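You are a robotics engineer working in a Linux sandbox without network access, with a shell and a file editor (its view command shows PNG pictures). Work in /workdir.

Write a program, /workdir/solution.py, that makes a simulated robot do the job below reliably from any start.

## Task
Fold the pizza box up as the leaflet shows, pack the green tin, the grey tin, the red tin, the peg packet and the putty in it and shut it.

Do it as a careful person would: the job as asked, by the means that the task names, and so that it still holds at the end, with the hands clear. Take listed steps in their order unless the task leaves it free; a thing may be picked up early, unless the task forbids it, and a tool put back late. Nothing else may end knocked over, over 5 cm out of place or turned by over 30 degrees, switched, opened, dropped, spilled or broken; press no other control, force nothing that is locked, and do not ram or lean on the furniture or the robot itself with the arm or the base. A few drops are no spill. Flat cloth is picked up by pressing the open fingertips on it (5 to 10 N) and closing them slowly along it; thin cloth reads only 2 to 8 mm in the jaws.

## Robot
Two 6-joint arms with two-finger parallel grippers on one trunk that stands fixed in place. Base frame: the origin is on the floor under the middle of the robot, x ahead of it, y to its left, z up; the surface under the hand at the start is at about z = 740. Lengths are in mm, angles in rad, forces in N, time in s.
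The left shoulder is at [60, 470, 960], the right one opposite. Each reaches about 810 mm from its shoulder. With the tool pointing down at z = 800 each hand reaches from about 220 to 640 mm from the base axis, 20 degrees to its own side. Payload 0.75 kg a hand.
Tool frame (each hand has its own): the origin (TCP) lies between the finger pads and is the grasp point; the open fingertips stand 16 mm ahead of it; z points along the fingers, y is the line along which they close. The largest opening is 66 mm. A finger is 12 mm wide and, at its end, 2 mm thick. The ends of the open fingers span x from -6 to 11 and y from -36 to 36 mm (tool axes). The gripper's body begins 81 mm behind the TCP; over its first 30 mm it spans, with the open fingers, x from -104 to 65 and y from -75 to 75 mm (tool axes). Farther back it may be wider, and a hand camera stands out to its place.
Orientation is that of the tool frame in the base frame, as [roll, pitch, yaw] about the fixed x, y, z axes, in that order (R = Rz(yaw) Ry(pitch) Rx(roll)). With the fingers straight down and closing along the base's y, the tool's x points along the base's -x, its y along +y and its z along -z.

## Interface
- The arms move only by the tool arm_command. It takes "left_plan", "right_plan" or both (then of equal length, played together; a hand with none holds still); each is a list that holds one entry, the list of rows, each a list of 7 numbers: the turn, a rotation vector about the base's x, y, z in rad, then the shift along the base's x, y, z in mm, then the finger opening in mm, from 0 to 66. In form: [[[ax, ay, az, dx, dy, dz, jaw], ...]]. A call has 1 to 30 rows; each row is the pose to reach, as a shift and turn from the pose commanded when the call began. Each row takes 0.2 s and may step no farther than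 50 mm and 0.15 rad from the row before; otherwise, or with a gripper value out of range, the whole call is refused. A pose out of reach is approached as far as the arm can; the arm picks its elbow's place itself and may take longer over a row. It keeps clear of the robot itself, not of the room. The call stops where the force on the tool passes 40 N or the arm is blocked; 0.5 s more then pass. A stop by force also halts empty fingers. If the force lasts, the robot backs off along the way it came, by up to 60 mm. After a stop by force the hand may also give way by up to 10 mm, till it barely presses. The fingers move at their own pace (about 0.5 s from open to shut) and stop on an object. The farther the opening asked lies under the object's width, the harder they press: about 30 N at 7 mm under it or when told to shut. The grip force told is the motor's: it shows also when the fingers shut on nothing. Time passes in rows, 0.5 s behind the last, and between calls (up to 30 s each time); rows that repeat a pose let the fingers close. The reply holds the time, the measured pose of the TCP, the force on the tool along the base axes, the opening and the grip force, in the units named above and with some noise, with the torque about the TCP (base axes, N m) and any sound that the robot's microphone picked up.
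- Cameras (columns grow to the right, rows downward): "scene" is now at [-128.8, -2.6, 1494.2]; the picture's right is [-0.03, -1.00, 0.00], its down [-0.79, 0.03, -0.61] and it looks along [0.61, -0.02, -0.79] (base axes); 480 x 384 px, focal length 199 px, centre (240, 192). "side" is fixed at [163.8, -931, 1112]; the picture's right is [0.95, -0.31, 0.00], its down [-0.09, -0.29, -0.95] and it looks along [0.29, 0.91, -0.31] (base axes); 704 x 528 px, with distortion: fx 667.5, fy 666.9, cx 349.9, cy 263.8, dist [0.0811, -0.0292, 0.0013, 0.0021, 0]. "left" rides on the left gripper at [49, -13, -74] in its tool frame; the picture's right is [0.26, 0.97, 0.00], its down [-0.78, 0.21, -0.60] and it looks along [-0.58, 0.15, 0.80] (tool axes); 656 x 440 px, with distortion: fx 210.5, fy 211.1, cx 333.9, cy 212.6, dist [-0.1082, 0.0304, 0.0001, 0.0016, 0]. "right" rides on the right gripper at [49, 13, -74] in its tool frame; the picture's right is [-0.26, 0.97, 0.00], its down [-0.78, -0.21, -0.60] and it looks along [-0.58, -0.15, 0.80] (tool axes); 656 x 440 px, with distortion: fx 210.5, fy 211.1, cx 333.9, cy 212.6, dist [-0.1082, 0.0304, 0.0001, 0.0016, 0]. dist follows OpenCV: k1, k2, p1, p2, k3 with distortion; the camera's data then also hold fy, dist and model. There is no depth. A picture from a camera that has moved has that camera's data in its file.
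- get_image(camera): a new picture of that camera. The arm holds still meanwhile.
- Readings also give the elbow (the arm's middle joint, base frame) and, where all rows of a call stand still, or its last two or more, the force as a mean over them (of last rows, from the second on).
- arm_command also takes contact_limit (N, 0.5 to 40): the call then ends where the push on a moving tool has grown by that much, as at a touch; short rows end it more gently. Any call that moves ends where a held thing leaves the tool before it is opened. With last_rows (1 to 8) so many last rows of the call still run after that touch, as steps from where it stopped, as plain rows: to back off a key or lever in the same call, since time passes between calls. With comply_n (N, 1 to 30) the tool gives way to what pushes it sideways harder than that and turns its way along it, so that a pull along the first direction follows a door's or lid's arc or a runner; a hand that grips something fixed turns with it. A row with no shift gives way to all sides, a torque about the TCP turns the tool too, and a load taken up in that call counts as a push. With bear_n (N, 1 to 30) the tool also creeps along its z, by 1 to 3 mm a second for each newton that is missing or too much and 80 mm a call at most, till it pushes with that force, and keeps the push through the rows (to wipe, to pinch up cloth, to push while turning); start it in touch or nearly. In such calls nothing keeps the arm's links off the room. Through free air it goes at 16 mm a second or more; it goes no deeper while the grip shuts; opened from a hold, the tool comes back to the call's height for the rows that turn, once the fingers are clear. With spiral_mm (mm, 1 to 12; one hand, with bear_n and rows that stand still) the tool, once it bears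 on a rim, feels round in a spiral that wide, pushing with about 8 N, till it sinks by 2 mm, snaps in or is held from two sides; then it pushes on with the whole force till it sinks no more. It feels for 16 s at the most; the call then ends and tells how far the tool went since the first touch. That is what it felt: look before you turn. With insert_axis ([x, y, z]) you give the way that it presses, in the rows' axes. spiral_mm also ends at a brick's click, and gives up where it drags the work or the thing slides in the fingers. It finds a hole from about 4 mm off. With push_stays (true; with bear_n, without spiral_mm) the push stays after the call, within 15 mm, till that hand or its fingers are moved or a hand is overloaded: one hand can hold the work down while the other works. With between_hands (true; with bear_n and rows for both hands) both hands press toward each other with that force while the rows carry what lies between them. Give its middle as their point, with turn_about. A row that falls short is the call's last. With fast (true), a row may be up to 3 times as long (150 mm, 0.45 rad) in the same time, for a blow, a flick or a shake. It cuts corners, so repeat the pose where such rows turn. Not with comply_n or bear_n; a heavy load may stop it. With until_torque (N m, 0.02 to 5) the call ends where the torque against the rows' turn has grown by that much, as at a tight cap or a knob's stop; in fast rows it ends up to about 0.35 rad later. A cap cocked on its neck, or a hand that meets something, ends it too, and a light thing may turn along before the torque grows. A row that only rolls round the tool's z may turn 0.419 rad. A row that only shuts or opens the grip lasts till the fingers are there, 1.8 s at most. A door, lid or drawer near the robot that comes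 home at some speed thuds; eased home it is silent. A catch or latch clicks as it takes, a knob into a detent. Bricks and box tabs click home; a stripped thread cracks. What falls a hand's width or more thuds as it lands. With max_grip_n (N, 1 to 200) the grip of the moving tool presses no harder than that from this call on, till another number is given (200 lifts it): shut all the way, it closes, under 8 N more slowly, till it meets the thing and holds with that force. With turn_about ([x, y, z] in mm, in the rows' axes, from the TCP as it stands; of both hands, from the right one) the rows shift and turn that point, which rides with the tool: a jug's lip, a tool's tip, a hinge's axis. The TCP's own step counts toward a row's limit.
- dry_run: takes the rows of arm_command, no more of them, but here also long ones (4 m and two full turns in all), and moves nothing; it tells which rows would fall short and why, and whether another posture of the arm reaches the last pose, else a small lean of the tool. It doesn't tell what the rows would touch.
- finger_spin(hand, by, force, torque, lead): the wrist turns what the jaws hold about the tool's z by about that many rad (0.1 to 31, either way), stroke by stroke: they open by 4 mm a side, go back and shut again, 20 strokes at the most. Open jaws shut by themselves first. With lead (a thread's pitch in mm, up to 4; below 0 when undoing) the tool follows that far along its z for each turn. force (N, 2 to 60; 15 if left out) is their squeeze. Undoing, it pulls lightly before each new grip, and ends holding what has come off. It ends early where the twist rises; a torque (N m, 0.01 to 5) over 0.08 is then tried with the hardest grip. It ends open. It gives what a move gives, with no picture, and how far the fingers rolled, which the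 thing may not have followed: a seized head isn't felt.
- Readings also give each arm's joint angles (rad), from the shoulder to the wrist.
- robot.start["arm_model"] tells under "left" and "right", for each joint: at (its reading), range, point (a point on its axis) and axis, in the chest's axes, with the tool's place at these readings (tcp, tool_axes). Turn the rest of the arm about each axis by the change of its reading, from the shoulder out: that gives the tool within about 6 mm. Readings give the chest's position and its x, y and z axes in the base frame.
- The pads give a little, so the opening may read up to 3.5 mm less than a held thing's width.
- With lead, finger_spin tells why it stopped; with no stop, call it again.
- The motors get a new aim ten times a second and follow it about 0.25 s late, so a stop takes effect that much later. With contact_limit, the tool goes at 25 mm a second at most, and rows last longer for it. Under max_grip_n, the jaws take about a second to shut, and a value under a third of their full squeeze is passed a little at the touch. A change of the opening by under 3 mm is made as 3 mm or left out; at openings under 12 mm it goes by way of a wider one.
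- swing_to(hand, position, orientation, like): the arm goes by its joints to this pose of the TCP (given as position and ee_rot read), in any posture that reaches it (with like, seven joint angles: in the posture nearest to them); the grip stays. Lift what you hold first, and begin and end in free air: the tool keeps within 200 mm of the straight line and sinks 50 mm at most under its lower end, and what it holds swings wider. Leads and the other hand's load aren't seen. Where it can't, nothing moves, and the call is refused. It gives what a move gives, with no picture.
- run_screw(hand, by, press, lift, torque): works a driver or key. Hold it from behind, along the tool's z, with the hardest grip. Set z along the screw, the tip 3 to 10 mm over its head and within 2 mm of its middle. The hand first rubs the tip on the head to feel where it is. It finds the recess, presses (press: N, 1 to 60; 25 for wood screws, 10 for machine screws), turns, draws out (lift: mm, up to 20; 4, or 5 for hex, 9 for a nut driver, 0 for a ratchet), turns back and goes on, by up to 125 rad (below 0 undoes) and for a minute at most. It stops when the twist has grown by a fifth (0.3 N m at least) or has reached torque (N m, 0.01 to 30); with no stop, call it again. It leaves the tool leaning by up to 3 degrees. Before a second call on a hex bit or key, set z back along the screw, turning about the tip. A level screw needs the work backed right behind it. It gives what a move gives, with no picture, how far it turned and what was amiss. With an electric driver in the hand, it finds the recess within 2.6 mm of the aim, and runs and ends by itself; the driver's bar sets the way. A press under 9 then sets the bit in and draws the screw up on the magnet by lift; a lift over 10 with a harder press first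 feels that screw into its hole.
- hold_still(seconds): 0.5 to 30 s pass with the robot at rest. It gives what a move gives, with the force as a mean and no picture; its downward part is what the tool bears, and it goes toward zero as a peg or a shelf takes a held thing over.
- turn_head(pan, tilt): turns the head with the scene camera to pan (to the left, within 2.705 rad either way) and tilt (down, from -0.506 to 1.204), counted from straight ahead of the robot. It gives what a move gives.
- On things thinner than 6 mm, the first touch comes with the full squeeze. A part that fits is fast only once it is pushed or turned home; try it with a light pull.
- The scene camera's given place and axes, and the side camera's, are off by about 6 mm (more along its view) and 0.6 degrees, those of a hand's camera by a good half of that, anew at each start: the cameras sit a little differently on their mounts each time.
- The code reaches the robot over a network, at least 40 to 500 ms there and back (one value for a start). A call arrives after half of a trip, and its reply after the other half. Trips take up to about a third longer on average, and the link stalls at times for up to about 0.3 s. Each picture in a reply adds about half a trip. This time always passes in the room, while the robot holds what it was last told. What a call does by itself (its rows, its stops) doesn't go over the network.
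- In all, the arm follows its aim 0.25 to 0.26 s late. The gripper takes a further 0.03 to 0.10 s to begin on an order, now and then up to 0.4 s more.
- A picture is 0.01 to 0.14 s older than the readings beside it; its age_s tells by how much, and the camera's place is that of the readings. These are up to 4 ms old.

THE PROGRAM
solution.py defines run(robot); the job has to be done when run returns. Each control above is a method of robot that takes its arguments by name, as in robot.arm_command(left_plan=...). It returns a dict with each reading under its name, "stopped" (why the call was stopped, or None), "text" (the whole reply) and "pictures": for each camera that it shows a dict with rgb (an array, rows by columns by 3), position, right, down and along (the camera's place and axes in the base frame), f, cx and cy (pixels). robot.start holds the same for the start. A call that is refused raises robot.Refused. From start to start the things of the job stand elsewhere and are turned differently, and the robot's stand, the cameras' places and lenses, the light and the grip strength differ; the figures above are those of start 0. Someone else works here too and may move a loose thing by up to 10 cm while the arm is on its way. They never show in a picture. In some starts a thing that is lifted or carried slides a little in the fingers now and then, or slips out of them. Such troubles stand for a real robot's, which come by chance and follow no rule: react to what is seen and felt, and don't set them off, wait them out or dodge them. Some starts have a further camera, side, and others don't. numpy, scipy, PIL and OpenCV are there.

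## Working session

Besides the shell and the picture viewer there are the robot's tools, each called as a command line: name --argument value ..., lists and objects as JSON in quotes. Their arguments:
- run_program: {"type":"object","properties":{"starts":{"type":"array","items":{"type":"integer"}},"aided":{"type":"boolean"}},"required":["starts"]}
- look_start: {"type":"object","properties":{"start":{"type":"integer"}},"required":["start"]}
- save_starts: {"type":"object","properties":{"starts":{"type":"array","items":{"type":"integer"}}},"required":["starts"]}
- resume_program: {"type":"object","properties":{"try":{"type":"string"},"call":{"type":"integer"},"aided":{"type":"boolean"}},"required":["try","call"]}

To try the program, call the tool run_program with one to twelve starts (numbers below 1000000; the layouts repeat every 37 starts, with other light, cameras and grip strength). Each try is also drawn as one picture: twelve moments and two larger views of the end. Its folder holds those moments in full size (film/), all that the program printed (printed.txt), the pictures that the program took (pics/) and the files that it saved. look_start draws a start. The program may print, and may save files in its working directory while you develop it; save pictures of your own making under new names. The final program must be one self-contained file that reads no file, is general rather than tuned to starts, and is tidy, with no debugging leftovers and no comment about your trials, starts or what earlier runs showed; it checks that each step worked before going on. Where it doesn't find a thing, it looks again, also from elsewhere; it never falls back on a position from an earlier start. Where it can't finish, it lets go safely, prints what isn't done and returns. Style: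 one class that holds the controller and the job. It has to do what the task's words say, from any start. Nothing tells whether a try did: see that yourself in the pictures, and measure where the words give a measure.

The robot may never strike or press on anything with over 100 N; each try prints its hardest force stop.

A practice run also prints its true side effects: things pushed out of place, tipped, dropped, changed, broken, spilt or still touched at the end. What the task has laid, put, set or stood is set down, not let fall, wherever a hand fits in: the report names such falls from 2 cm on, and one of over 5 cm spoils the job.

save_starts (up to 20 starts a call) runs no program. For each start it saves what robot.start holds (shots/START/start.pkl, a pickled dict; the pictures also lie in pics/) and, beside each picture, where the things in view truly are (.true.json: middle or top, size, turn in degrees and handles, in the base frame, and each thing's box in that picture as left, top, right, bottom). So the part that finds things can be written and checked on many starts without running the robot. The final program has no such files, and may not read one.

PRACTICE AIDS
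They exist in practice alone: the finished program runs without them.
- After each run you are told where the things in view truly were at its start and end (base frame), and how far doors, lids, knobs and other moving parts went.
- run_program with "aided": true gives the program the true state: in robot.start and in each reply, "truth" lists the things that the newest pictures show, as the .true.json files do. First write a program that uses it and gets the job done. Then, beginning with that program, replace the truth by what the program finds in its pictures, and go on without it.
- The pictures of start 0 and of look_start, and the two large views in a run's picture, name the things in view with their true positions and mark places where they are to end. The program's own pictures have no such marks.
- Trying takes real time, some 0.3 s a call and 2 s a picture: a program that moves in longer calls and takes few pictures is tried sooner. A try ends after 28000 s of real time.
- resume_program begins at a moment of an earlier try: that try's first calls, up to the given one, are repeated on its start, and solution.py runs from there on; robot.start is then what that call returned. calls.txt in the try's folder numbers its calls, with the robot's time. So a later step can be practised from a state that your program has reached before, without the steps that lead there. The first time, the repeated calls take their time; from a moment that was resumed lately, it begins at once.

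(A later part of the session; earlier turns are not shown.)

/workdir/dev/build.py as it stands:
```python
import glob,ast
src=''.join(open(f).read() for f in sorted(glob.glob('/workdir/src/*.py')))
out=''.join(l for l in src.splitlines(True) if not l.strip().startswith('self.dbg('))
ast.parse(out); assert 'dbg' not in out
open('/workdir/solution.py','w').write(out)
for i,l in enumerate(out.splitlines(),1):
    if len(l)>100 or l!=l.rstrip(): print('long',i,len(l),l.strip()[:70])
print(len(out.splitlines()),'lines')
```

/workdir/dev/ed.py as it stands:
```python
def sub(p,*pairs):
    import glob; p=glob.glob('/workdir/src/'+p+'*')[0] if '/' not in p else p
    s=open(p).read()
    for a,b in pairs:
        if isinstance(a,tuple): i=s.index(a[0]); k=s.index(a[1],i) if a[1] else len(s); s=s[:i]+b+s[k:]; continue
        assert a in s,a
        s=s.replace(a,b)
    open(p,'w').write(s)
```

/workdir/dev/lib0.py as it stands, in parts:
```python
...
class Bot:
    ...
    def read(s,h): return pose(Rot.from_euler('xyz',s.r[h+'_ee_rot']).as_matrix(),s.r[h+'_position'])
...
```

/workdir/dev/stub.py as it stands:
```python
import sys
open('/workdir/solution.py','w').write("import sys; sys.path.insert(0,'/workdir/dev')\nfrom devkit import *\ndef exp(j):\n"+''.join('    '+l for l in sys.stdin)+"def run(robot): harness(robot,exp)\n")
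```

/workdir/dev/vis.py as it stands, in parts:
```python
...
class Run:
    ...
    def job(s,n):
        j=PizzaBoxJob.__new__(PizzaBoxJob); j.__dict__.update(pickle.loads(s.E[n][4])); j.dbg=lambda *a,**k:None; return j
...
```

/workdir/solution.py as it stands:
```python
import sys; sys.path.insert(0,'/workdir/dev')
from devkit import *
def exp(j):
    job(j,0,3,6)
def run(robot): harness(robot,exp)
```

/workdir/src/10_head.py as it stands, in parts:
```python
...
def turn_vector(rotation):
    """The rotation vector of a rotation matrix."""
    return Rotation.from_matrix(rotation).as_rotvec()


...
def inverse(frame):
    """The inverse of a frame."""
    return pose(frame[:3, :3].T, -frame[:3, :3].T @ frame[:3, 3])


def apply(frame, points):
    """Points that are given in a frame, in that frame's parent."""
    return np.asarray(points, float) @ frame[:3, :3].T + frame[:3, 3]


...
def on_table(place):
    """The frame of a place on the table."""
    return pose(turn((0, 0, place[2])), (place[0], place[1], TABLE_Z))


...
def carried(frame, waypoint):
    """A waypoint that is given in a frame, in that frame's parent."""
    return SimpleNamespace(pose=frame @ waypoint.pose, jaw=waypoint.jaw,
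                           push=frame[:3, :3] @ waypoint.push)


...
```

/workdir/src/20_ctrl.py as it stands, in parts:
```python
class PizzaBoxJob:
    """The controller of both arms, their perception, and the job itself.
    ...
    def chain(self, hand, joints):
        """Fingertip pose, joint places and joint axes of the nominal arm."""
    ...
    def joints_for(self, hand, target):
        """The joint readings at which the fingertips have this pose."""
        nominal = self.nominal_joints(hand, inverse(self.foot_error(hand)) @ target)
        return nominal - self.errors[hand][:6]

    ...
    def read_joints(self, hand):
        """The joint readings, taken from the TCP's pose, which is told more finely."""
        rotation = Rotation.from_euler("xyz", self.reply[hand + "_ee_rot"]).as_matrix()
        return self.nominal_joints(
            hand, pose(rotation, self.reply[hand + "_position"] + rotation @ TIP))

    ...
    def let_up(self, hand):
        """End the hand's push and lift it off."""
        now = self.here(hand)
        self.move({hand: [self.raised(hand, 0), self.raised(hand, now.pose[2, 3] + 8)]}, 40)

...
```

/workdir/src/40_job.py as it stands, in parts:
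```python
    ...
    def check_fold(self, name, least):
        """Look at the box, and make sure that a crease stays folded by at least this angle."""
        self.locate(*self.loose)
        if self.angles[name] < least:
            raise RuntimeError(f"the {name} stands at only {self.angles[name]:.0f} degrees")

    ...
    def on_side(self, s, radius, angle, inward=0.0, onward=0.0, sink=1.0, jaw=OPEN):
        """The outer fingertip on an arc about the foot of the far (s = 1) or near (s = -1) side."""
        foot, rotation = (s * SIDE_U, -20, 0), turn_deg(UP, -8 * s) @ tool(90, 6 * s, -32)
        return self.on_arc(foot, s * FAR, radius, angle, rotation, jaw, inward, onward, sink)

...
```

```bash
cd /workdir && for d in runs/079_*; do echo $d; sed -n '/STEP 2/,$p' $d/out.txt | grep -v "\] 135\|\] 75" | cut -c1-210; done
```

```text
runs/079_start112
== STEP 2 the far side
[82] loaded R [112.2 -12.    7. ] e[ 0.3 -1.   1.7] g66 f[19  0  8] L [-27.2  20.6   6.3] e[ 1.3 -2.7  1.8] g0 f[-2 -5 24] | box=386 -12 741 y0 t0
[84] lifted R [102.7 -14.1  34.6] e[-1.8 -3.1  2.6] g66 f[22  2  0] L [-28.9  21.2   6.1] e[-0.5 -2.2  1.7] g0 f[-3 -4 28] | FS=32 box=384 -12 741 y-1 t0
[97] fit 0.95 [387.3 -11.   -0.7] err [1.4 0.2 0.3] FS=89(87)
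CHECKPOINT 2 call 98 t 214.7 real 270
== STEP 3 the near side
[102] loaded R [-113.9   -9.1    7.6] e[-2.   1.9  2.4] g66 f[-17  -3   1] L [-28.4  22.1   6.3] e[-0.8 -1.2  1.9] g0 f[10 -1 28] | FFE=-12 FS=87 NS=1
[104] lifted R [-107.4   -9.5   29.9] e[-2.9  1.5 -2.1] g66 f[-20  -5  -2] L [-27.5  23.2   6.3] e[ 0.1 -0.1  1.9] g0 f[10 -1 29] | NS=26 box=386 -11 741 y0 t0
[117] fit 0.95 [387.5 -11.    0.2] err [0.6 0.2 0.2] NS=88(86)
CHECKPOINT 3 call 118 t 279.6 real 341
FINISHED
real 341
runs/079_start22
== STEP 2 the far side
[124] loaded R [111.8 -12.8   5.7] e[-0.1 -1.8  0.4] g66 f[20  2  4] L [-27.8  22.2   5.2] e[ 0.6 -1.2  0.7] g0 f[-3 -4 25] | box=387 -18 741 y2 t0
[126] lifted R [102.6 -15.   32.8] e[-1.9 -4.   0.8] g66 f[20  2 -1] L [-29.6  22.4   5.3] e[-1.2 -0.9  0.9] g0 f[-4 -4 27] | FS=31 box=385 -18 741 y1 t0
[139] fit 0.95 [389.7 -13.9   1. ] err [0.3 0.4 0.1] FS=87(86)
CHECKPOINT 2 call 140 t 281.2 real 353
== STEP 3 the near side
[144] loaded R [-112.6  -11.4    6. ] e[-0.6 -0.4  0.8] g66 f[-20  -3   0] L [-27.1  22.5   5.5] e[ 0.4 -0.9  1.1] g0 f[14 -6 29] | FFE=-9 FS=86 box=386 -17 741 y1 t0
[146] lifted R [-106.7  -11.4   29.6] e[-2.2 -0.4 -2.4] g66 f[-22  -6  -1] L [-26.4  22.8   5.6] e[ 1.2 -0.5  1.1] g0 f[14 -5 28] | NS=27 box=387 -16 741 y1 t0
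[159] fit 0.94 [387.9 -13.3   1.4] err [-0.5  0.9  0.6] NS=88(87)
CHECKPOINT 3 call 160 t 341.8 real 421
FINISHED
real 421
runs/079_start29
== STEP 2 the far side
[91] loaded R [111.6 -12.3   6.2] e[-0.3 -1.2  1. ] g66 f[24  6  6] L [-30.2  22.6   5.6] e[-1.8 -0.7  1.2] g0 f[-4 -4 28] | box=383 -16 741 y3 t0
[93] lifted R [103.2 -14.9  32.2] e[-1.3 -3.9  0.2] g66 f[20  0 -2] L [-31.7  22.3   5.6] e[-3.3 -1.   1.1] g0 f[-5 -2 28] | FS=29 box=381 -17 741 y2 t0
[106] fit 0.96 [385.2 -16.3   1.7] err [ 1.4  0.2 -0.9] FS=88(86)
CHECKPOINT 2 call 107 t 214.7 real 279
== STEP 3 the near side
[113] loaded R [-69.6 -21.5  10.5] e[ 42.3 -10.5   5.3] g66 f[-6 -3  9] L [-28.9  23.9   5.3] e[-1.3  0.6  0.8] g0 f[11 -2 29] | FFE=-10 FS=86
[115] lifted R [-50.8 -28.1  36.2] e[ 53.6 -17.1   4.2] g66 f[-1 -1 -4] L [-29.1  23.9   5.3] e[-1.5  0.6  0.8] g0 f[12 -2 30] |
Trouble with the near side: the fingertip slid off the near side
[122] fit 0.96 [384.2 -16.4   1.8] err [ 1.4  0.1 -0.8] 
[128] loaded R [-68.3 -21.9  10.7] e[ 43.6 -10.8   5.5] g66 f[-6 -4  7] L [-29.6  22.2   5.3] e[-2.1 -1.1  0.8] g0 f[12 -6 27] | box=380 -16 741 y2 t0
[130] lifted R [-50.1 -29.1  36.4] e[ 54.4 -18.1   4.4] g66 f[-1 -1 -3] L [-30.   22.2   5.3] e[-2.4 -1.1  0.8] g0 f[12 -4 28] | box=379 -16 741 y2 t0
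Trouble with the near side: the fingertip slid off the near side
[137] fit 0.97 [381.8 -15.1   1.8] err [ 1.   0.4 -0.8] 
[143] loaded R [-65.  -26.9  10.8] e[ 46.9 -15.9   5.5] g66 f[-4 -4  6] L [-28.9  23.5   5.6] e[-1.3  0.2  1.1] g0 f[15 -6 27] | box=377 -15 741 y2 t0
[145] lifted R [-49.2 -28.8  37.4] e[ 55.3 -17.8   5.4] g66 f[-1  0 -3] L [-29.1  23.6   5.6] e[-1.5  0.3  1.1] g0 f[14 -5 28] |
Trouble with the near side: the fingertip slid off the near side
[151] fit 0.97 [379.4 -15.1   1.8] err [ 0.6  0.4 -0.8] 
[153] dragged L [-2.  70.4  3.3] e[1.5 0.1 0.6] g0 f[  5 -10   1] R [  55.5 -206.     3.5] e[-0.4 -1.3 -0.2] g0 f[-11  -6  10] | FBE=-10 box=389 -14 741 y1 t0
[157] fit 0.97 [392.5 -13.9   1.1] err [ 0.7  0.4 -0.5] 
[162] loaded R [-116.1   -9.8    6.4] e[-4.2  1.3  1.2] g66 f[-26 -16  21] L [-30.4  22.9   5.3] e[-2.9 -0.4  0.9] g0 f[11 -1 27] | box=386 -13 741 y1 t0
[164] lifted R [-111.2  -11.3   19.2] e[ -6.7  -0.3 -12.8] g66 f[-22   0  -4] L [-28.4  24.2   5.3] e[-0.9  0.9  0.9] g0 f[12 -1 27] | NS=14 box=389 -11 741 y2 t0
  !! call 171 stopped: stopped in row 3 (left hand): the force on the tool passed its limit at 40 N (the readings are from after the stop); the commanded pose is now the measured one
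[181] fit 0.92 [398.   -9.4   3.5] err [ 1.2 -0.  -0.1] NFE=-10(0)
Trouble with the near side: the near side stands at only 33 degrees
[187] fit 0.92 [398.1  -9.1   3.5] err [ 1.3  0.2 -0.1] NFE=-9(0)
[198] fit 0.96 [396.4  -8.9   3.7] err [0.6 0.5 0.1] NS=88(87)
CHECKPOINT 3 call 199 t 419.3 real 508
FINISHED
real 508
```

```bash
cd /workdir && cat dev/vis.py | head -50; ./py <<'E'
from vis import *
import pickle
for run,calls in (('079_start29',[110,111,112,113,126,127,128,141,142,143,160,161,162,163,164]),('079_start22',[142,143,144,145,146]),('079_start112',[100,101,102,103])):
    R=Run(run); log={l[0]:l for l in pickle.load(open(f'/workdir/runs/{run}/log.pkl','rb'))}
    print(run)
    for n in calls:
        l=log[n]; j=R.job(n); j.reply=l[3]
        B=inverse(j.box()); T=B@j.tip('right'); A=B@j.aim('right')
        c=apply(T,[[sx*5.3,sy*33,0] for sy in(-1,1) for sx in (-1,1)])
        c=c[np.argsort(c[:,0])]; o=c[:2][np.argmin(c[:2,2])]; i=c[2:][np.argmin(c[2:,2])]
        print(n,[k[:1] for k in l[2]],len(list(l[2].values())[0][0]),'outer',o,'inner',i,'rot err',np.degrees(turn_vector(T[:3,:3]@A[:3,:3].T)),np.round(l[3]['right_wrist_force']), 'short' if 'out of reach' in l[3]['text'] or 'clear' in l[3]['text'] else '')
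E
```

```text
"""helpers to reload views + job state from a run"""
import sys; sys.path.insert(0,'/workdir/dev')
from devkit import *
import devkit
class Run:
    def __init__(s,pat):
        s.d=sorted(glob.glob(f'/workdir/runs/{pat}'))[0]; s.L=pickle.load(open(s.d+'/log.pkl','rb')); s.name=s.d.split('/')[-1]
        P=[e for e in s.L if e[1]=='get_image']; fs=sorted(glob.glob(s.d+'/pics/*.png'),key=lambda f:int(os.path.basename(f).split('_')[0]))[-len(P):]
        s.P={e[0]:(e,f) for e,f in zip(P,fs)}; s.E={e[0]:e for e in s.L}
    def job(s,n):
        j=PizzaBoxJob.__new__(PizzaBoxJob); j.__dict__.update(pickle.loads(s.E[n][4])); j.dbg=lambda *a,**k:None; return j
    def view(s,n): e,f=s.P[n]; return s.job(n).make_view(e[2]['camera'],loadpic(f))
    def truth(s,n):
        K={}
        for e in s.L:
            if e[0]<=n: K.update({t['name']:t for t in e[3].get('truth') or []})
        return K
    def thing(s,n,name,j=None):
        t=s.truth(n)[name]; return devkit._tomine(j or s.job(n),[*t['centre'][:2],np.radians(t['yaw'])])
def sheet(ims,cols,W=1500):
    w=W//cols; ims=[cv2.resize(np.uint8(np.clip(i,0,255)),(w,w*ims[0].shape[0]//ims[0].shape[1]),interpolation=cv2.INTER_AREA) for i in ims]
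    while len(ims)%cols: ims.append(ims[0]*0)
    cv2.imwrite('/workdir/tmp/a.png',np.vstack([np.hstack(ims[i:i+cols]) for i in range(0,len(ims),cols)])[:,:,::-1])
079_start29
110 ['l'] 12 outer [-151.7  -20.8   24.6] inner [-86.6 -12.   31.7] rot err [ 0.  -0.1 -0. ] [ 1.  1. -0.] 
111 ['r'] 12 outer [-151.1  -20.2   23.1] inner [-86.1 -11.4  30.4] rot err [ 0.2 -0.4 -0.3] [-2. -3.  2.] shortTraceback (most recent call last):
  File "<stdin>", line 7, in <module>
KeyError: 112
```

```bash
cd /workdir && ./py <<'E'
from vis import *
import pickle
for run,calls in (('079_start29',[108,109,110,111,112,113,114,123,124,125,126,127,128,158,159,160,161,162,163,164]),('079_start22',[141,142,143,144,145,146]),('079_start112',[99,100,101,102,103])):
    R=Run(run); log=R.E
    print(run)
    for n in calls:
        if n not in log: print(n,'refused'); continue
        l=log[n]; j=R.job(n); j.reply=l[3]
        B=inverse(j.box()); T=B@j.tip('right'); A=B@j.aim('right')
        c=apply(T,[[sx*5.3,sy*33,0] for sy in(-1,1) for sx in (-1,1)])
        c=c[np.argsort(c[:,0])]; o=c[:2][np.argmin(c[:2,2])]; i=c[2:][np.argmin(c[2:,2])]
        print(n,l[1][:3],[k[:1] for k in l[2]],'outer',o,'inner z',round(i[2],1),'pos',l[3]['right_position'],np.round(l[3]['right_wrist_force']), [x[:260] for x in l[3]['text'].split('\n') if 'reach' in x or 'clear' in x][:(n<112 or n>157)], 'short' if 'out of reach' in l[3]['text'] else '')
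E
```

```text
079_start29
108 arm ['l', 'r'] outer [-152.2  -20.8   24.7] inner z 31.8 pos [249.1, -31.7, 779.2] [0. 0. 2.] ["right hand out of reach, approached as far as the arm can: row 15 (row 15: the arm would meet the robot's body; short by 14.0 mm and 0.0 rad)"] short
109 swi ['h', 'p', 'o', 'l'] outer [-151.7  -20.9   24.5] inner z 31.6 pos [249.6, -31.8, 779.0] [ 1.  1. -0.] [] 
110 arm ['l'] outer [-151.7  -20.8   24.6] inner z 31.7 pos [249.6, -31.7, 779.1] [ 1.  1. -0.] [] 
111 arm ['r'] outer [-151.1  -20.2   23.1] inner z 30.4 pos [250.0, -31.1, 777.7] [-2. -3.  2.] ["right hand out of reach, approached as far as the arm can: row 2 (row 2: the arm would meet the robot's body; short by 6.0 mm and 0.0 rad)"] short
112 refused
113 arm ['r'] outer [-101.6  -27.6    2.9] inner z 12.6 pos [298.3, -38.9, 759.1] [-6. -3.  9.] [] 
114 arm ['r'] outer [-87.7 -30.1  14.4] inner z 25.0 pos [312.2, -41.2, 771.3] [-1. -0. -4.] [] 
123 arm ['l', 'r'] outer [-152.8  -21.9   24.1] inner z 31.0 pos [247.6, -33.0, 778.5] [-0. -1.  3.] [] short
124 swi ['h', 'p', 'o', 'l'] outer [-152.1  -21.7   23.9] inner z 31.0 pos [248.2, -32.6, 778.4] [ 0.  1. -3.] [] 
125 arm ['l'] outer [-152.1  -21.8   23.8] inner z 31.0 pos [248.2, -32.7, 778.4] [ 0.  0. -2.] [] 
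126 arm ['r'] outer [-151.5  -20.3   23.1] inner z 30.5 pos [248.6, -31.5, 777.7] [-2. -2.  4.] [] short
127 refused
128 arm ['r'] outer [-100.3  -28.     3.1] inner z 12.7 pos [298.7, -39.4, 759.3] [-6. -4.  7.] [] 
158 arm ['l', 'r'] outer [-154.4  -22.2    6.7] inner z 13.6 pos [253.6, -29.6, 761.1] [-2. -3.  4.] [] 
159 arm ['l'] outer [-154.   -22.     6.6] inner z 13.6 pos [253.9, -29.4, 761.1] [-1. -2.  2.] [] 
160 arm ['r'] outer [-155.   -21.7    0.2] inner z 7.1 pos [252.6, -29.4, 754.4] [-3. -5.  7.] ["right hand out of reach, approached as far as the arm can: row 3 (row 3: the arm would meet the robot's body; short by 3.0 mm and 0.0 rad)"] short
161 refused
162 arm ['r'] outer [-147.6  -19.     0.4] inner z 6.9 pos [260.3, -26.0, 754.4] [-26. -16.  21.] [] 
163 arm ['r'] outer [-146.2  -19.8    0.4] inner z 6.8 pos [262.1, -26.4, 754.5] [-22.  -3.  -3.] [] 
164 arm ['r'] outer [-142.7  -20.5   13.3] inner z 19.8 pos [266.1, -26.6, 767.6] [-22.  -0.  -4.] [] 
079_start22
141 arm ['l', 'r'] outer [-155.2  -20.     8.1] inner z 14.8 pos [261.5, -35.6, 769.7] [-2. -2.  5.] [] 
142 arm ['l'] outer [-154.7  -19.5    8.1] inner z 15.0 pos [262.0, -35.1, 769.8] [-2. -3.  3.] [] 
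143 arm ['r'] outer [-145.3  -20.4   -0.1] inner z 6.9 pos [271.3, -35.8, 761.6] [-8.  0. -2.] [] 
144 arm ['r'] outer [-144.2  -20.3   -0.2] inner z 6.7 pos [272.5, -35.9, 761.5] [-20.  -3.  -0.] [] 
145 arm ['r'] outer [-143.4  -20.3    3.3] inner z 10.5 pos [273.1, -35.5, 765.2] [-18.  -2.  -7.] [] 
146 arm ['r'] outer [-138.2  -20.4   23.1] inner z 30.6 pos [278.3, -35.5, 785.2] [-22.  -6.  -1.] [] 
079_start112
99 arm ['l', 'r'] outer [-155.2  -18.1    9. ] inner z 16.1 pos [255.0, -20.2, 768.8] [-2. -4.  4.] [] 
100 arm ['l'] outer [-155.   -18.     8.4] inner z 15.4 pos [255.2, -20.0, 768.2] [-2. -4.  3.] [] 
101 arm ['r'] outer [-145.7  -18.8    1. ] inner z 8.0 pos [264.5, -20.7, 761.0] [-9. -2. -0.] [] 
102 arm ['r'] outer [-145.3  -18.4    1. ] inner z 8.6 pos [264.6, -19.9, 761.3] [-17.  -3.   1.] [] 
103 arm ['r'] outer [-143.4  -18.9    4.8] inner z 12.4 pos [266.7, -20.8, 764.8] [-17.  -1.  -5.] [] 
```

```bash
cd /workdir && grep -n "STAND_\|self.goal" src/*.py | cut -c1-170; ./py <<'E'
from vis import *
edge=np.array([(STAND_X,y,z) for y in np.arange(-300,100,2.) for z in (STAND_Z,STAND_Z-10,STAND_Z-20)])
def dist(T,jaw=66):
    boxes=np.vstack([FINGER_BOXES+(0,0,jaw/2,jaw/2,0,0),BODY_BOXES])[:,None]; local=apply(inverse(T),edge); local[:,1]=abs(local[:,1])
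    b=np.maximum(np.maximum(boxes[...,::2]-local,local-boxes[...,1::2]),0); d=np.sqrt((b**2).sum(-1)).min(1); return round(d.min(),1),d.argmin()
R=Run('079_start29')
for n in (108,111,123,126,158,160):
    j=R.job(n); j.reply=R.E[n][3]; print(n,dist(j.chain('right',j.read_joints('right'))[0]))
for d in sorted(glob.glob('/workdir/runs/0[67]*/ck_2.pkl')):
    j=PizzaBoxJob.__new__(PizzaBoxJob); j.__dict__.update(pickle.load(open(d,'rb')))
    try:
        out=[]
        for pl in (j.place,WORK_PLACE):
            w=carried(on_table(pl),j.on_side(-1,62,0)); q=j.joints_for('right',w.pose); out.append(dist(j.chain('right',q)[0])[0])
        t=open(os.path.dirname(d)+'/out.txt').read()
        print(d.split('/')[-2],j.place*(1,1,57.3),out,t.count('with the near side'))
    except Exception as e: print(d,type(e))
E
```

```text
src/10_head.py:26:STAND_X, STAND_Z = 179.0, 833.0  # front edge of the robot's stand
src/20_ctrl.py:13:        self.place, self.goal = np.zeros(3), WORK_PLACE  # where the box is and should be
src/30_vision.py:66:            seen &= (sample(view.dark, pixels) < 0.5) & (x > STAND_X - 40)
src/30_vision.py:167:                position[0] = max(position[0], STAND_X + 100)
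src/30_vision.py:182:        grid = plan_grid((STAND_X, -420), (LEAFLET_X, 240), 3.0)
src/30_vision.py:279:                place, score = self.spot(name, view, (STAND_X + 20, -500), (760, 360))
src/35_things.py:7:        stand = np.linspace((STAND_X, -300, STAND_Z), (STAND_X, 300, STAND_Z), 31)
src/35_things.py:165:        self.goal = PACK_PLACE
src/40_job.py:4:        paths, stages = {}, np.linspace(self.place, self.goal, 6)
src/40_job.py:19:        self.move({"left": [stop((0, EAR_V, 14), tool(), 0, -UP)]}, 45, on_table(self.goal))
src/40_job.py:25:            error = (self.goal - self.place) / patience
src/40_job.py:32:            self.place = self.place + 0.9 * (self.goal - self.place)
src/40_job.py:218:            self.goal = np.maximum(self.goal - (3, 12, 0), WORK_PLACE - (9, 36, 0))
108 (np.float64(0.0), np.int64(4))
111 (np.float64(0.0), np.int64(4))
123 (np.float64(0.0), np.int64(4))
126 (np.float64(0.0), np.int64(4))
158 (np.float64(0.0), np.int64(4))
160 (np.float64(0.0), np.int64(4))
062_start14 [401.   -6.9  -3.4] [np.float64(6.6), np.float64(3.4)] 0
062_start15 [390.1  -9.5  -2. ] [np.float64(6.5), np.float64(13.1)] 0
062_start16 [392.7 -17.2   1.7] [np.float64(20.1), np.float64(20.9)] 0
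062_start17 [389.9 -15.1   0.4] [np.float64(2.8), np.float64(7.5)] 0
062_start18 [394.6 -13.    0.4] [np.float64(14.3), np.float64(14.4)] 1
062_start19 [394.4 -12.6  -1.3] [np.float64(4.0), np.float64(5.7)] 0
062_start2 [391.6 -16.2   0.3] [np.float64(17.8), np.float64(21.0)] 0
062_start37 [378.9 -13.1  -4.2] [np.float64(0.0), np.float64(8.8)] 1
062_start38 [387.2 -11.1  -0.9] [np.float64(0.0), np.float64(6.6)] 1
062_start40 [396.1 -10.4  -0.9] [np.float64(5.7), np.float64(5.5)] 0
062_start6 [386.2 -11.8  -2.4] [np.float64(9.2), np.float64(19.2)] 0
062_start8 [379.4 -14.3  -3.5] [np.float64(0.0), np.float64(0.0)] 0
064_start14 [396.7 -10.2  -2.8] [np.float64(2.7), np.float64(3.4)] 0
064_start17 [386.   -9.4  -3.3] [np.float64(0.0), np.float64(7.5)] 0
064_start18 [393.8 -13.1   0.8] [np.float64(14.0), np.float64(14.5)] 0
064_start37 [380.7 -11.3  -3.4] [np.float64(0.0), np.float64(8.7)] 1
064_start41 [396.  -12.3  -0.5] [np.float64(3.8), np.float64(3.3)] 0
064_start42 [390.7 -17.1   1.2] [np.float64(0.0), np.float64(0.0)] 0
064_start44 [386.8 -14.5   1.6] [np.float64(8.3), np.float64(15.0)] 0
064_start46 [398.4 -11.9  -0.8] [np.float64(18.3), np.float64(15.5)] 0
064_start48 [392.7  -9.   -2.8] [np.float64(1.6), np.float64(6.2)] 0
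064_start53 [390.7 -14.    1.3] [np.float64(19.8), np.float64(23.0)] 0
067_start14 [400.7  -6.3  -2.8] [np.float64(6.8), np.float64(3.4)] 1
067_start17 [390.5 -15.3   0.5] [np.float64(3.4), np.float64(7.5)] 0
067_start37 [389.9 -15.5   0.7] [np.float64(4.2), np.float64(8.8)] 2
067_start38 [388.1  -9.6  -0.3] [np.float64(0.0), np.float64(6.4)] 0
067_start48 [396.1 -10.4  -1.5] [np.float64(6.0), np.float64(6.3)] 2
067_start8 [391.6 -16.5   1.4] [np.float64(0.0), np.float64(0.0)] 3
071_start1 [395.6 -12.8  -0.7] [np.float64(10.5), np.float64(10.5)] 0
071_start14 [397.1  -5.8  -3.1] [np.float64(2.9), np.float64(3.4)] 0
071_start37 [388.2 -15.4   0.7] [np.float64(2.5), np.float64(8.7)] 0
071_start48 [398.6 -10.1  -1.8] [np.float64(8.2), np.float64(6.2)] 0
071_start8 [392.3 -15.4   1.1] [np.float64(0.0), np.float64(0.0)] 0
072_start75 [394.5 -13.9  -0.1] [np.float64(7.6), np.float64(8.2)] 0
072_start76 [390.3 -17.5  -0.1] [np.float64(15.3), np.float64(20.1)] 0
072_start77 [398.2 -12.9  -1.2] [np.float64(7.1), np.float64(5.0)] 0
072_start80 [395.9 -13.1  -1.2] [np.float64(21.2), np.float64(21.2)] 0
072_start82 [390.4 -15.8   1.2] [np.float64(1.7), np.float64(5.1)] 0
072_start84 [396.2 -12.4  -2.6] [np.float64(13.9), np.float64(14.6)] 0
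072_start85 [396.  -10.   -2.6] [np.float64(8.6), np.float64(9.7)] 0
072_start86 [393.7 -10.2  -2.9] [np.float64(15.8), np.float64(19.3)] 1
072_start87 [391.3 -13.2   0.3] [np.float64(19.2), np.float64(22.6)] 0
072_start89 [396.9 -12.5  -2.7] [np.float64(13.1), np.float64(13.4)] 0
072_start93 [394.   -7.9  -0.7] [np.float64(2.9), np.float64(4.5)] 0
079_start112 [387.3 -11.   -0.7] [np.float64(0.4), np.float64(8.5)] 0
079_start22 [389.7 -13.9   1. ] [np.float64(5.2), np.float64(9.8)] 0
079_start29 [385.2 -16.3   1.7] [np.float64(0.0), np.float64(0.0)] 4
```

```bash
cd /workdir && for d in runs/07[78]_*; do echo $(basename $d) $(grep -c "near side" $d/printed.txt) $(awk '$2>60 && /swing_to/ {printf "%d ", $2}' $d/calls.txt); done; ./py <<'E'
from vis import *
for d in sorted(glob.glob('/workdir/runs/06[7-9]*/log.pkl')+glob.glob('/workdir/runs/07[12]*/log.pkl')):
    L=pickle.load(open(d,'rb')); t=open(os.path.dirname(d)+'/out.txt').read()
    cks=[(int(a),int(b)) for a,b in re.findall(r'CHECKPOINT (\d+) call (\d+)',t)]
    out=[]
    for e in L:
        m=re.search(r'(\w+) hand out of reach.*?\(row \d+: (.*?); short by ([\d.]+)',e[3].get('text',''))
        if m: out.append('s%s:%d %s %s %s'%(next((a for a,b in cks if b>=e[0]),'?'),e[0],m[1][0],m[2][-12:],m[3]))
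    if out: print(d.split('/')[-2],out[:8])
E
```

```text
077_start112 1
077_start113 0 264
077_start122 1 62 62 1022 1023
077_start74 1 270 271
077_start78 0
077_start79 0
077_start81 1
077_start83 0
077_start88 1 840
077_start90 0 143 910 911
077_start91 0
077_start92 0 893 894
078_start20 0
078_start21 0
078_start22 2
078_start23 0 820 821 955 956
078_start24 0
078_start25 0 74
078_start26 0 904 905
078_start27 0
078_start28 0
078_start29 5 156 247 252 273 302 323 328 333 350
078_start30 0 76 77 942 943
078_start31 0
```

```bash
cd /workdir && ./py <<'E'
from vis import *
for d in sorted(glob.glob('/workdir/runs/06[2-9]*/log.pkl')+glob.glob('/workdir/runs/07[129]*/log.pkl')):
    L=pickle.load(open(d,'rb')); t=open(os.path.dirname(d)+'/out.txt').read()
    cks=[(int(a),int(b)) for a,b in re.findall(r'CHECKPOINT (\d+) call (\d+)',t)]
    out=[]
    for e in L:
        m=re.search(r'(\w+) hand out of reach.*?\(row \d+: (.*?); short by ([\d.]+)',e[3].get('text',''))
        if m: out.append('s%s:%d %s %s %s'%(next((a for a,b in cks if b>=e[0]),'?'),e[0],m[1][0],m[2][-5:],m[3]))
    if out: print(d.split('/')[-2],out[:6])
E
for d in runs/067_start{14,37,48,8} runs/072_start86; do echo $d; sed -n '/STEP 3/,/CHECKPOINT 3/p' $d/out.txt | grep  "loaded\|lifted\|Trouble" | cut -c1-190|head -6; done
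```

```text
064_start17 ['s3:116 r  body 4.0', 's3:120 r  body 7.0']
064_start37 ['s3:126 r  body 12.0', 's3:129 r  body 5.0']
079_start29 ['s3:108 r  body 14.0', 's3:111 r  body 6.0', 's3:123 r  body 15.0', 's3:126 r  body 7.0', 's3:138 r  body 13.0', 's3:141 r  body 10.0']
runs/067_start14
[127] lifted R [-38.2 -30.1  40.3] e[ 66.3 -19.    8.3] g64 f[ 0  0 -3] L [30.8 23.6  6.1] e[2.3 0.3 1.7] g0 f[ 8 -2 28] | FBE=-12 FFE=-12 FS=87 box=403 -7 741 y-2 t0
Trouble with the near side: the fingertip slid off the near side
[137] lifted R [-103.5  -10.4   32.3] e[1.  0.6 0.3] g66 f[-21  -4   0] L [32.1 24.4  5.6] e[3.6 1.1 1.1] g0 f[10 -1 25] | NS=29 box=404 -5 741 y-2 t0
runs/067_start37
Trouble with the near side: stopped in row 9 (left hand): the force on the tool passed its limit at 40 N (the readings are from after the stop); the commanded pose is now the measured one
[119] lifted R [-94.2 -16.   30.4] e[10.3 -5.  -1.6] g66 f[-18  -4  -1] L [35.2 28.6  4.7] e[6.8 5.3 0.3] g0 f[12 -2 22] | FFE=-11 FS=86 NS=27 box=416 -12 741 y6 t0 front=0.9
Trouble with the near side: the fingertip slid off the near side
runs/067_start48
Trouble with the near side: stopped in row 8 (left hand): the force on the tool passed its limit at 40 N (the readings are from after the stop); the commanded pose is now the measured one
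[120] lifted R [-97.  -14.4  29.8] e[ 7.5 -3.3 -2.3] g66 f[-19  -3  -3] L [34.7 27.7  5.3] e[6.3 4.4 0.8] g0 f[ 6  0 21] | FFE=-11 FS=86 NS=25 box=409 -6 741 y3 t0 front=1
Trouble with the near side: the near side stands at only 83 degrees
runs/067_start8
Trouble with the near side: stopped in row 8 (left hand): the force on the tool passed its limit at 40 N (the readings are from after the stop); the commanded pose is now the measured one
Trouble with the near side: stopped in row 7 (left hand): the force on the tool passed its limit at 40 N (the readings are from after the stop); the commanded pose is now the measured one
[141] lifted R [-88.1 -18.1  30.6] e[16.4 -7.1 -1.4] g66 f[-16  -3  -4] L [40.1 30.1  5.6] e[11.6  6.8  1.2] g0 f[ 9  1 18] | NS=26 box=406 -8 741 y7 t0 front=0.9
Trouble with the near side: the fingertip slid off the near side
runs/072_start86
[115] loaded R [-117.1   -8.6    6.2] e[-5.2  2.4  1. ] g66 f[-20  -1  -1] L [-28.2  22.9   4.9] e[-0.6 -0.5  0.5] g0 f[11 -3 28] | FFE=-7 FS=85 NS=1 box=383 -11 741 y-3 t0
[117] lifted R [-39.1 -30.3  41.4] e[ 65.4 -19.3   9.3] g64 f[-1 -1 -4] L [-28.   23.2   5.3] e[-0.4 -0.1  0.9] g0 f[10 -1 28] | NS=0 box=384 -10 741 y-2 t0
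Trouble with the near side: the fingertip slid off the near side
[127] loaded R [-116.6   -8.3    5.4] e[-4.7  2.7  0.2] g66 f[-20  -1   0] L [-28.3  21.4   5. ] e[-0.7 -1.9  0.6] g0 f[17 -8 27] | box=381 -8 741 y-2 t0
[129] lifted R [-108.1   -8.4   33.2] e[-3.6  2.6  1.2] g66 f[-22  -5   1] L [-27.5  22.2   4.8] e[ 0.  -1.1  0.4] g0 f[16 -8 27] | NS=31 box=382 -7 741 y-1 t0
```

```bash
cd /workdir && ./py <<'E'
from ed import sub
sub('40',('''        if np.hypot(*self.lag("right")[:2]) > 9:
            raise''','''        if np.hypot(*self.lag("right")[:2]) > 9:
            if s < 0:  # work farther from the robot's stand, which can hold the hand off the table
                self.goal = np.minimum(self.goal + 8 * FAR, WORK_PLACE + 16 * FAR)
            raise'''),
('''        self.let_up("left")
        self.check_fold(name, 84 if start < 50 else 82)''','''        self.let_up("left")
        self.check_fold(name, 84 if start < 50 else 82)
        self.goal = WORK_PLACE'''),
('tries=6','tries=8'))
E
echo /workdir/runs/079_start29/ck_2.pkl > dev/resume.txt
python3 dev/stub.py <<'E'
job(j,3,7,6)
E
```

```text
(no output)
```

resume_program --try "079_start29" --call 107 --aided true

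```text
start 29: the program ran to its end; ended at 474 s after 101 calls; force stops 0; side effects: none; picture: runs/080_start29/film.png
truly, at the start (base frame, mm): pizza box middle [347.0, -82.0, 741.0], turned -170.0 degrees; green tin middle [540.0, 122.0, 752.0], turned -101.0 degrees; pizza box inside top [347.0, -84.0, 743.0], turned -170.0 degrees; grey tin middle [576.0, 189.0, 752.0], turned -122.0 degrees; red tin middle [570.0, 61.0, 752.0], turned -137.0 degrees; peg packet middle [572.0, -143.0, 749.0], turned -99.0 degrees; putty middle [567.0, -277.0, 750.0], turned -102.0 degrees; pizza box back wall middle [369.0, -204.0, 741.0], turned to -0.0 degrees (shut 90.0, open 0.0); pizza box lid middle [390.0, -320.0, 741.0], turned to 0.0 degrees (shut 90.0, open 0.0); pizza box left back ear middle [485.0, -182.0, 741.0], turned to 0.0 degrees (shut 90.0, open 0.0); pizza box left lid wing middle [497.0, -304.0, 741.0], turned to 0.0 degrees (shut 90.0, open 0.0); pizza box right back ear middle [253.0, -224.0, 741.0], turned to 0.0 degrees (shut 90.0, open 0.0); model hull middle [385.0, 680.0, 776.0], turned -90.0 degrees; pizza box right lid wing middle [285.0, -343.0, 741.0], turned to 0.0 degrees (shut 90.0, open 0.0); pizza box left side middle [463.0, -61.0, 741.0], turned to 0.0 degrees (shut 90.0, open 0.0); pizza box lid flap middle [411.0, -431.0, 741.0], turned to 0.0 degrees (shut 90.0, open 0.0)
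truly, at the end (base frame, mm): pizza box middle [398.0, -13.0, 742.0], turned -179.0 degrees; green tin middle [519.0, 193.0, 752.0], turned -100.0 degrees; pizza box inside top [398.0, -15.0, 743.0], turned -179.0 degrees; grey tin middle [576.0, 189.0, 752.0], turned -122.0 degrees; red tin middle [570.0, 61.0, 752.0], turned -137.0 degrees; peg packet middle [572.0, -143.0, 749.0], turned -99.0 degrees; putty middle [567.0, -277.0, 750.0], turned -102.0 degrees; pizza box wall top middle [396.0, 80.0, 794.0], turned to 90.6 degrees (shut 90.0, open 0.0); pizza box inner wall middle [397.0, 76.0, 768.0], turned to 88.7 degrees (shut 90.0, open 0.0); pizza box front wall middle [396.0, 84.0, 768.0], turned to 89.5 degrees (shut 90.0, open 0.0); pizza box right front ear middle [334.0, 79.0, 768.0], turned to 89.6 degrees (shut 90.0, open 0.0); pizza box left front ear middle [459.0, 81.0, 768.0], turned to 89.6 degrees (shut 90.0, open 0.0); pizza box right side middle [306.0, -15.0, 768.0], turned to 89.2 degrees (shut 90.0, open 0.0); pizza box left side middle [490.0, -12.0, 768.0], turned to 89.2 degrees (shut 90.0, open 0.0); pizza box lid middle [402.0, -255.0, 741.0], turned to 0.1 degrees (shut 90.0, open 0.0); pizza box back wall middle [400.0, -137.0, 742.0], turned to -0.1 degrees (shut 90.0, open 0.0)
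truly, parts that move: pizza box back wall turns from 90 (shut) to 0 (open) degrees: -0 at the start, -0.1 to 0.2 on the way, -0.1 at the end; pizza box lid turns from 90 (shut) to 0 (open) degrees: 0 at the start, -0.1 to 0.1 on the way, 0.1 at the end; pizza box left back ear turns from 90 (shut) to 0 (open) degrees: 0 at the start, -24.2 to 0.1 on the way, -10.3 at the end; pizza box left lid wing turns from 90 (shut) to 0 (open) degrees: 0 at the start, 0 to 0.4 on the way, 0.4 at the end; pizza box right back ear turns from 90 (shut) to 0 (open) degrees: 0 at the start, -23.2 to 0 on the way, -9.9 at the end; pizza box right lid wing turns from 90 (shut) to 0 (open) degrees: 0 at the start, 0 to 0.2 on the way, 0.2 at the end; pizza box left side turns from 90 (shut) to 0 (open) degrees: 0 at the start, 0 to 145 on the way, 89.2 at the end; pizza box lid flap turns from 90 (shut) to 0 (open) degrees: 0 at the start, 0 to 0.3 on the way, 0.2 at the end
```

```bash
cd /workdir && ./o | grep -v "over \|squeezed" | cut -c1-170 | head -50
```

```text
== /workdir/runs/080_start29
== STEP 3 the near side
[113] loaded R [-70.6 -21.8  10.7] e[ 41.4 -10.8   5.5] g66 f[-7 -4 10] L [-28.7  24.    5.4] e[-1.1  0.7  0.9] g0 f[ 9 -1 29] | FFE=-10 FS=86
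[115] lifted R [-50.7 -29.1  35.3] e[ 53.8 -18.1   3.3] g66 f[-1 -1 -5] L [-29.   24.    5.5] e[-1.4  0.7  1. ] g0 f[10  0 30] |
Trouble with the near side: the fingertip slid off the near side
[122] fit 0.97 [385.  -16.5   1.8] err [ 1.2 -0.1 -0.8] 
[124] dragged L [-1.9 72.   3.2] e[1.3 1.6 0.5] g0 f[ 4 -9  2] R [  58.9 -206.3    3.4] e[ 2.8 -1.8 -0.3] g0 f[-11  -6   8] | FBE=-10 box=397 -13 741 y1 t0
[128] fit 0.97 [401.3 -12.8   0.9] err [ 1.5  0.5 -0.7] 
[132] loaded R [-113.6  -11.9    6.7] e[-1.7 -0.9  1.5] g66 f[-19  -3   0] L [-29.6  23.6   5.5] e[-2.   0.2  1. ] g0 f[10 -1 28] | box=398 -13 741 y1 t0
[134] lifted R [-108.9  -12.    25.9] e[-4.4 -1.  -6.1] g66 f[-22  -4  -2] L [-28.7  24.1   5.3] e[-1.1  0.7  0.8] g0 f[11  0 28] | NS=21 box=399 -12 741 y1 t0
[140] 75 R [-81.   -9.2  46.7] e[-7.4  1.8 -1.8] g66 f[-9 -5  2] | NS=68 box=399 -12 741 y2 t0
[142] 135 L [-2.8 33.3  4.7] e[-0.   1.7  0.7] g0 f[ 9 -1 29] R [-44.8 -10.   31.4] e[-4.   3.1  1.3] g37 f[-11  -5  12] | NBE=-23 NFE=-23 NS=145 box=398 -12 741 y2 t0
[147] fit 0.96 [402.  -12.6   1.8] err [ 1.2 -0.3 -0.8] NS=87(86)
CHECKPOINT 3 call 148 t 316.7 real 122
== STEP 4 the far front ear
[151] pinch far front ear L [102.4 131.4  33.2] e[ 0.   3.5 -2.8] g2 f[ 1 -1  5] | FFE=-15 FS=87 NBE=-10 NS=86 box=398 -13 741 y2 t0
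[153] pinch far front ear L [69.5 56.8 33.7] e[-5.5 -5.2 -2.3] g2 f[-3  1  1] | FFE=149 FS=90
[159] fit 0.96 [401.6 -13.6   1.7] err [0.7 0.7 0.1] FFE=92(89)
CHECKPOINT 4 call 160 t 354.5 real 170
== STEP 5 the near front ear
[164] pinch near front ear L [-103.4  127.7   34.6] e[-0.9 -0.3 -1.4] g2 f[0 2 6] | FS=87 NFE=-15 NS=88 box=398 -14 741 y1 t0
[166] pinch near front ear L [-75.   59.6  35.5] e[ 0.2 -2.4 -0.5] g2 f[-2  4 -1] | FFE=89 NFE=149 box=397 -14 741 y1 t0
[172] fit 0.96 [400.7 -13.7   1.6] err [ 0.9  0.6 -0. ] FFE=92(89) NFE=96(89)
CHECKPOINT 5 call 173 t 396.6 real 219
== STEP 6 the front wall
[178] under L [  4.2 186.    2.7] e[-0.8 -0.8  0.4] g42 f[ 2  4 -3] | FS=86 NFE=89 NS=86 box=397 -13 741 y1 t0
[179] 90 L [  4.2  81.  111.2] e[-0.8 -1.2  0.5] g40 f[-5  7  0] | front=83 inner=7 top=8
[180] rest L [  5.7 189.4  70.7] e[ 0.7 -1.2  1.1] g40 f[ 6 -3 -3] | front=38 inner=1.4 top=1.4
[182] pinch inner wall L [  3.3 163.8  56.2] e[-1.7 -1.4  0.1] g2 f[-3  3  4] | inner=2.9 top=2.4
[183] creased L [  4.1 124.7  77.8] e[-0.9 -2.1  4.7] g2 f[-5  6  5] | front=55 inner=30 top=15
[184] up L [ 4.1 92.5 87.7] e[-0.9  2.3 -1. ] g2 f[-8 11  1] | front=87 inner=13 top=3.4
[189] open L [ 4.7 87.5 60.8] e[-0.3 -2.2 -0.1] g64 f[ 7 -8  1] | FFE=89 FS=87 NFE=89 front=86 inner=24 top=71
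[191] pliers L [ 1.4 82.6 13.5] e[-3.6 -3.4 -2.5] g40 f[ 1 -3  4] | FFE=90 FS=90 NFE=90 NS=90 front=89 inner=51 top=97
[192] jammed L [ 1.9 87.7 13. ] e[-3.1  1.7 -3. ] g19 f[-4  5 10] | FS=89 NS=89 front=91 inner=91 top=77
  ** call 196 heard click, click
[202] fit 0.95 [401.8 -15.3   1. ] err [ 0.9 -1.  -0.6] FFE=92(90) front=92(90) NFE=96(90)
CHECKPOINT 6 call 203 t 459.7 real 302
== STEP 7 locking the front wall
[206] pressed L [-1.6 90.8 55.6] e[-1.6 -1.4  0.6] g66 f[ 0  0 30] | box=398 -14 742 y1 t0 front=90 inner=89 top=91
CHECKPOINT 7 call 208 t 474.4 real 318
FINISHED
real 318
```

```bash
cd /workdir && python3 dev/build.py && python3 -c "import ast;ast.parse(open('solution.py').read())" && grep -c "dbg\|truth\|open(" solution.py; cp solution.py tmp/solution_v3.py; diff tmp/solution_v2.py tmp/solution_v3.py
```

```text
1711 lines
0
1355a1356,1357
>             if s < 0:  # work farther from the robot's stand, which can hold the hand off the table
>                 self.goal = np.minimum(self.goal + 8 * FAR, WORK_PLACE + 16 * FAR)
1381a1384
>         self.goal = WORK_PLACE
1677c1680
<     def attempt(self, title, step, tries=6):
---
>     def attempt(self, title, step, tries=8):
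```

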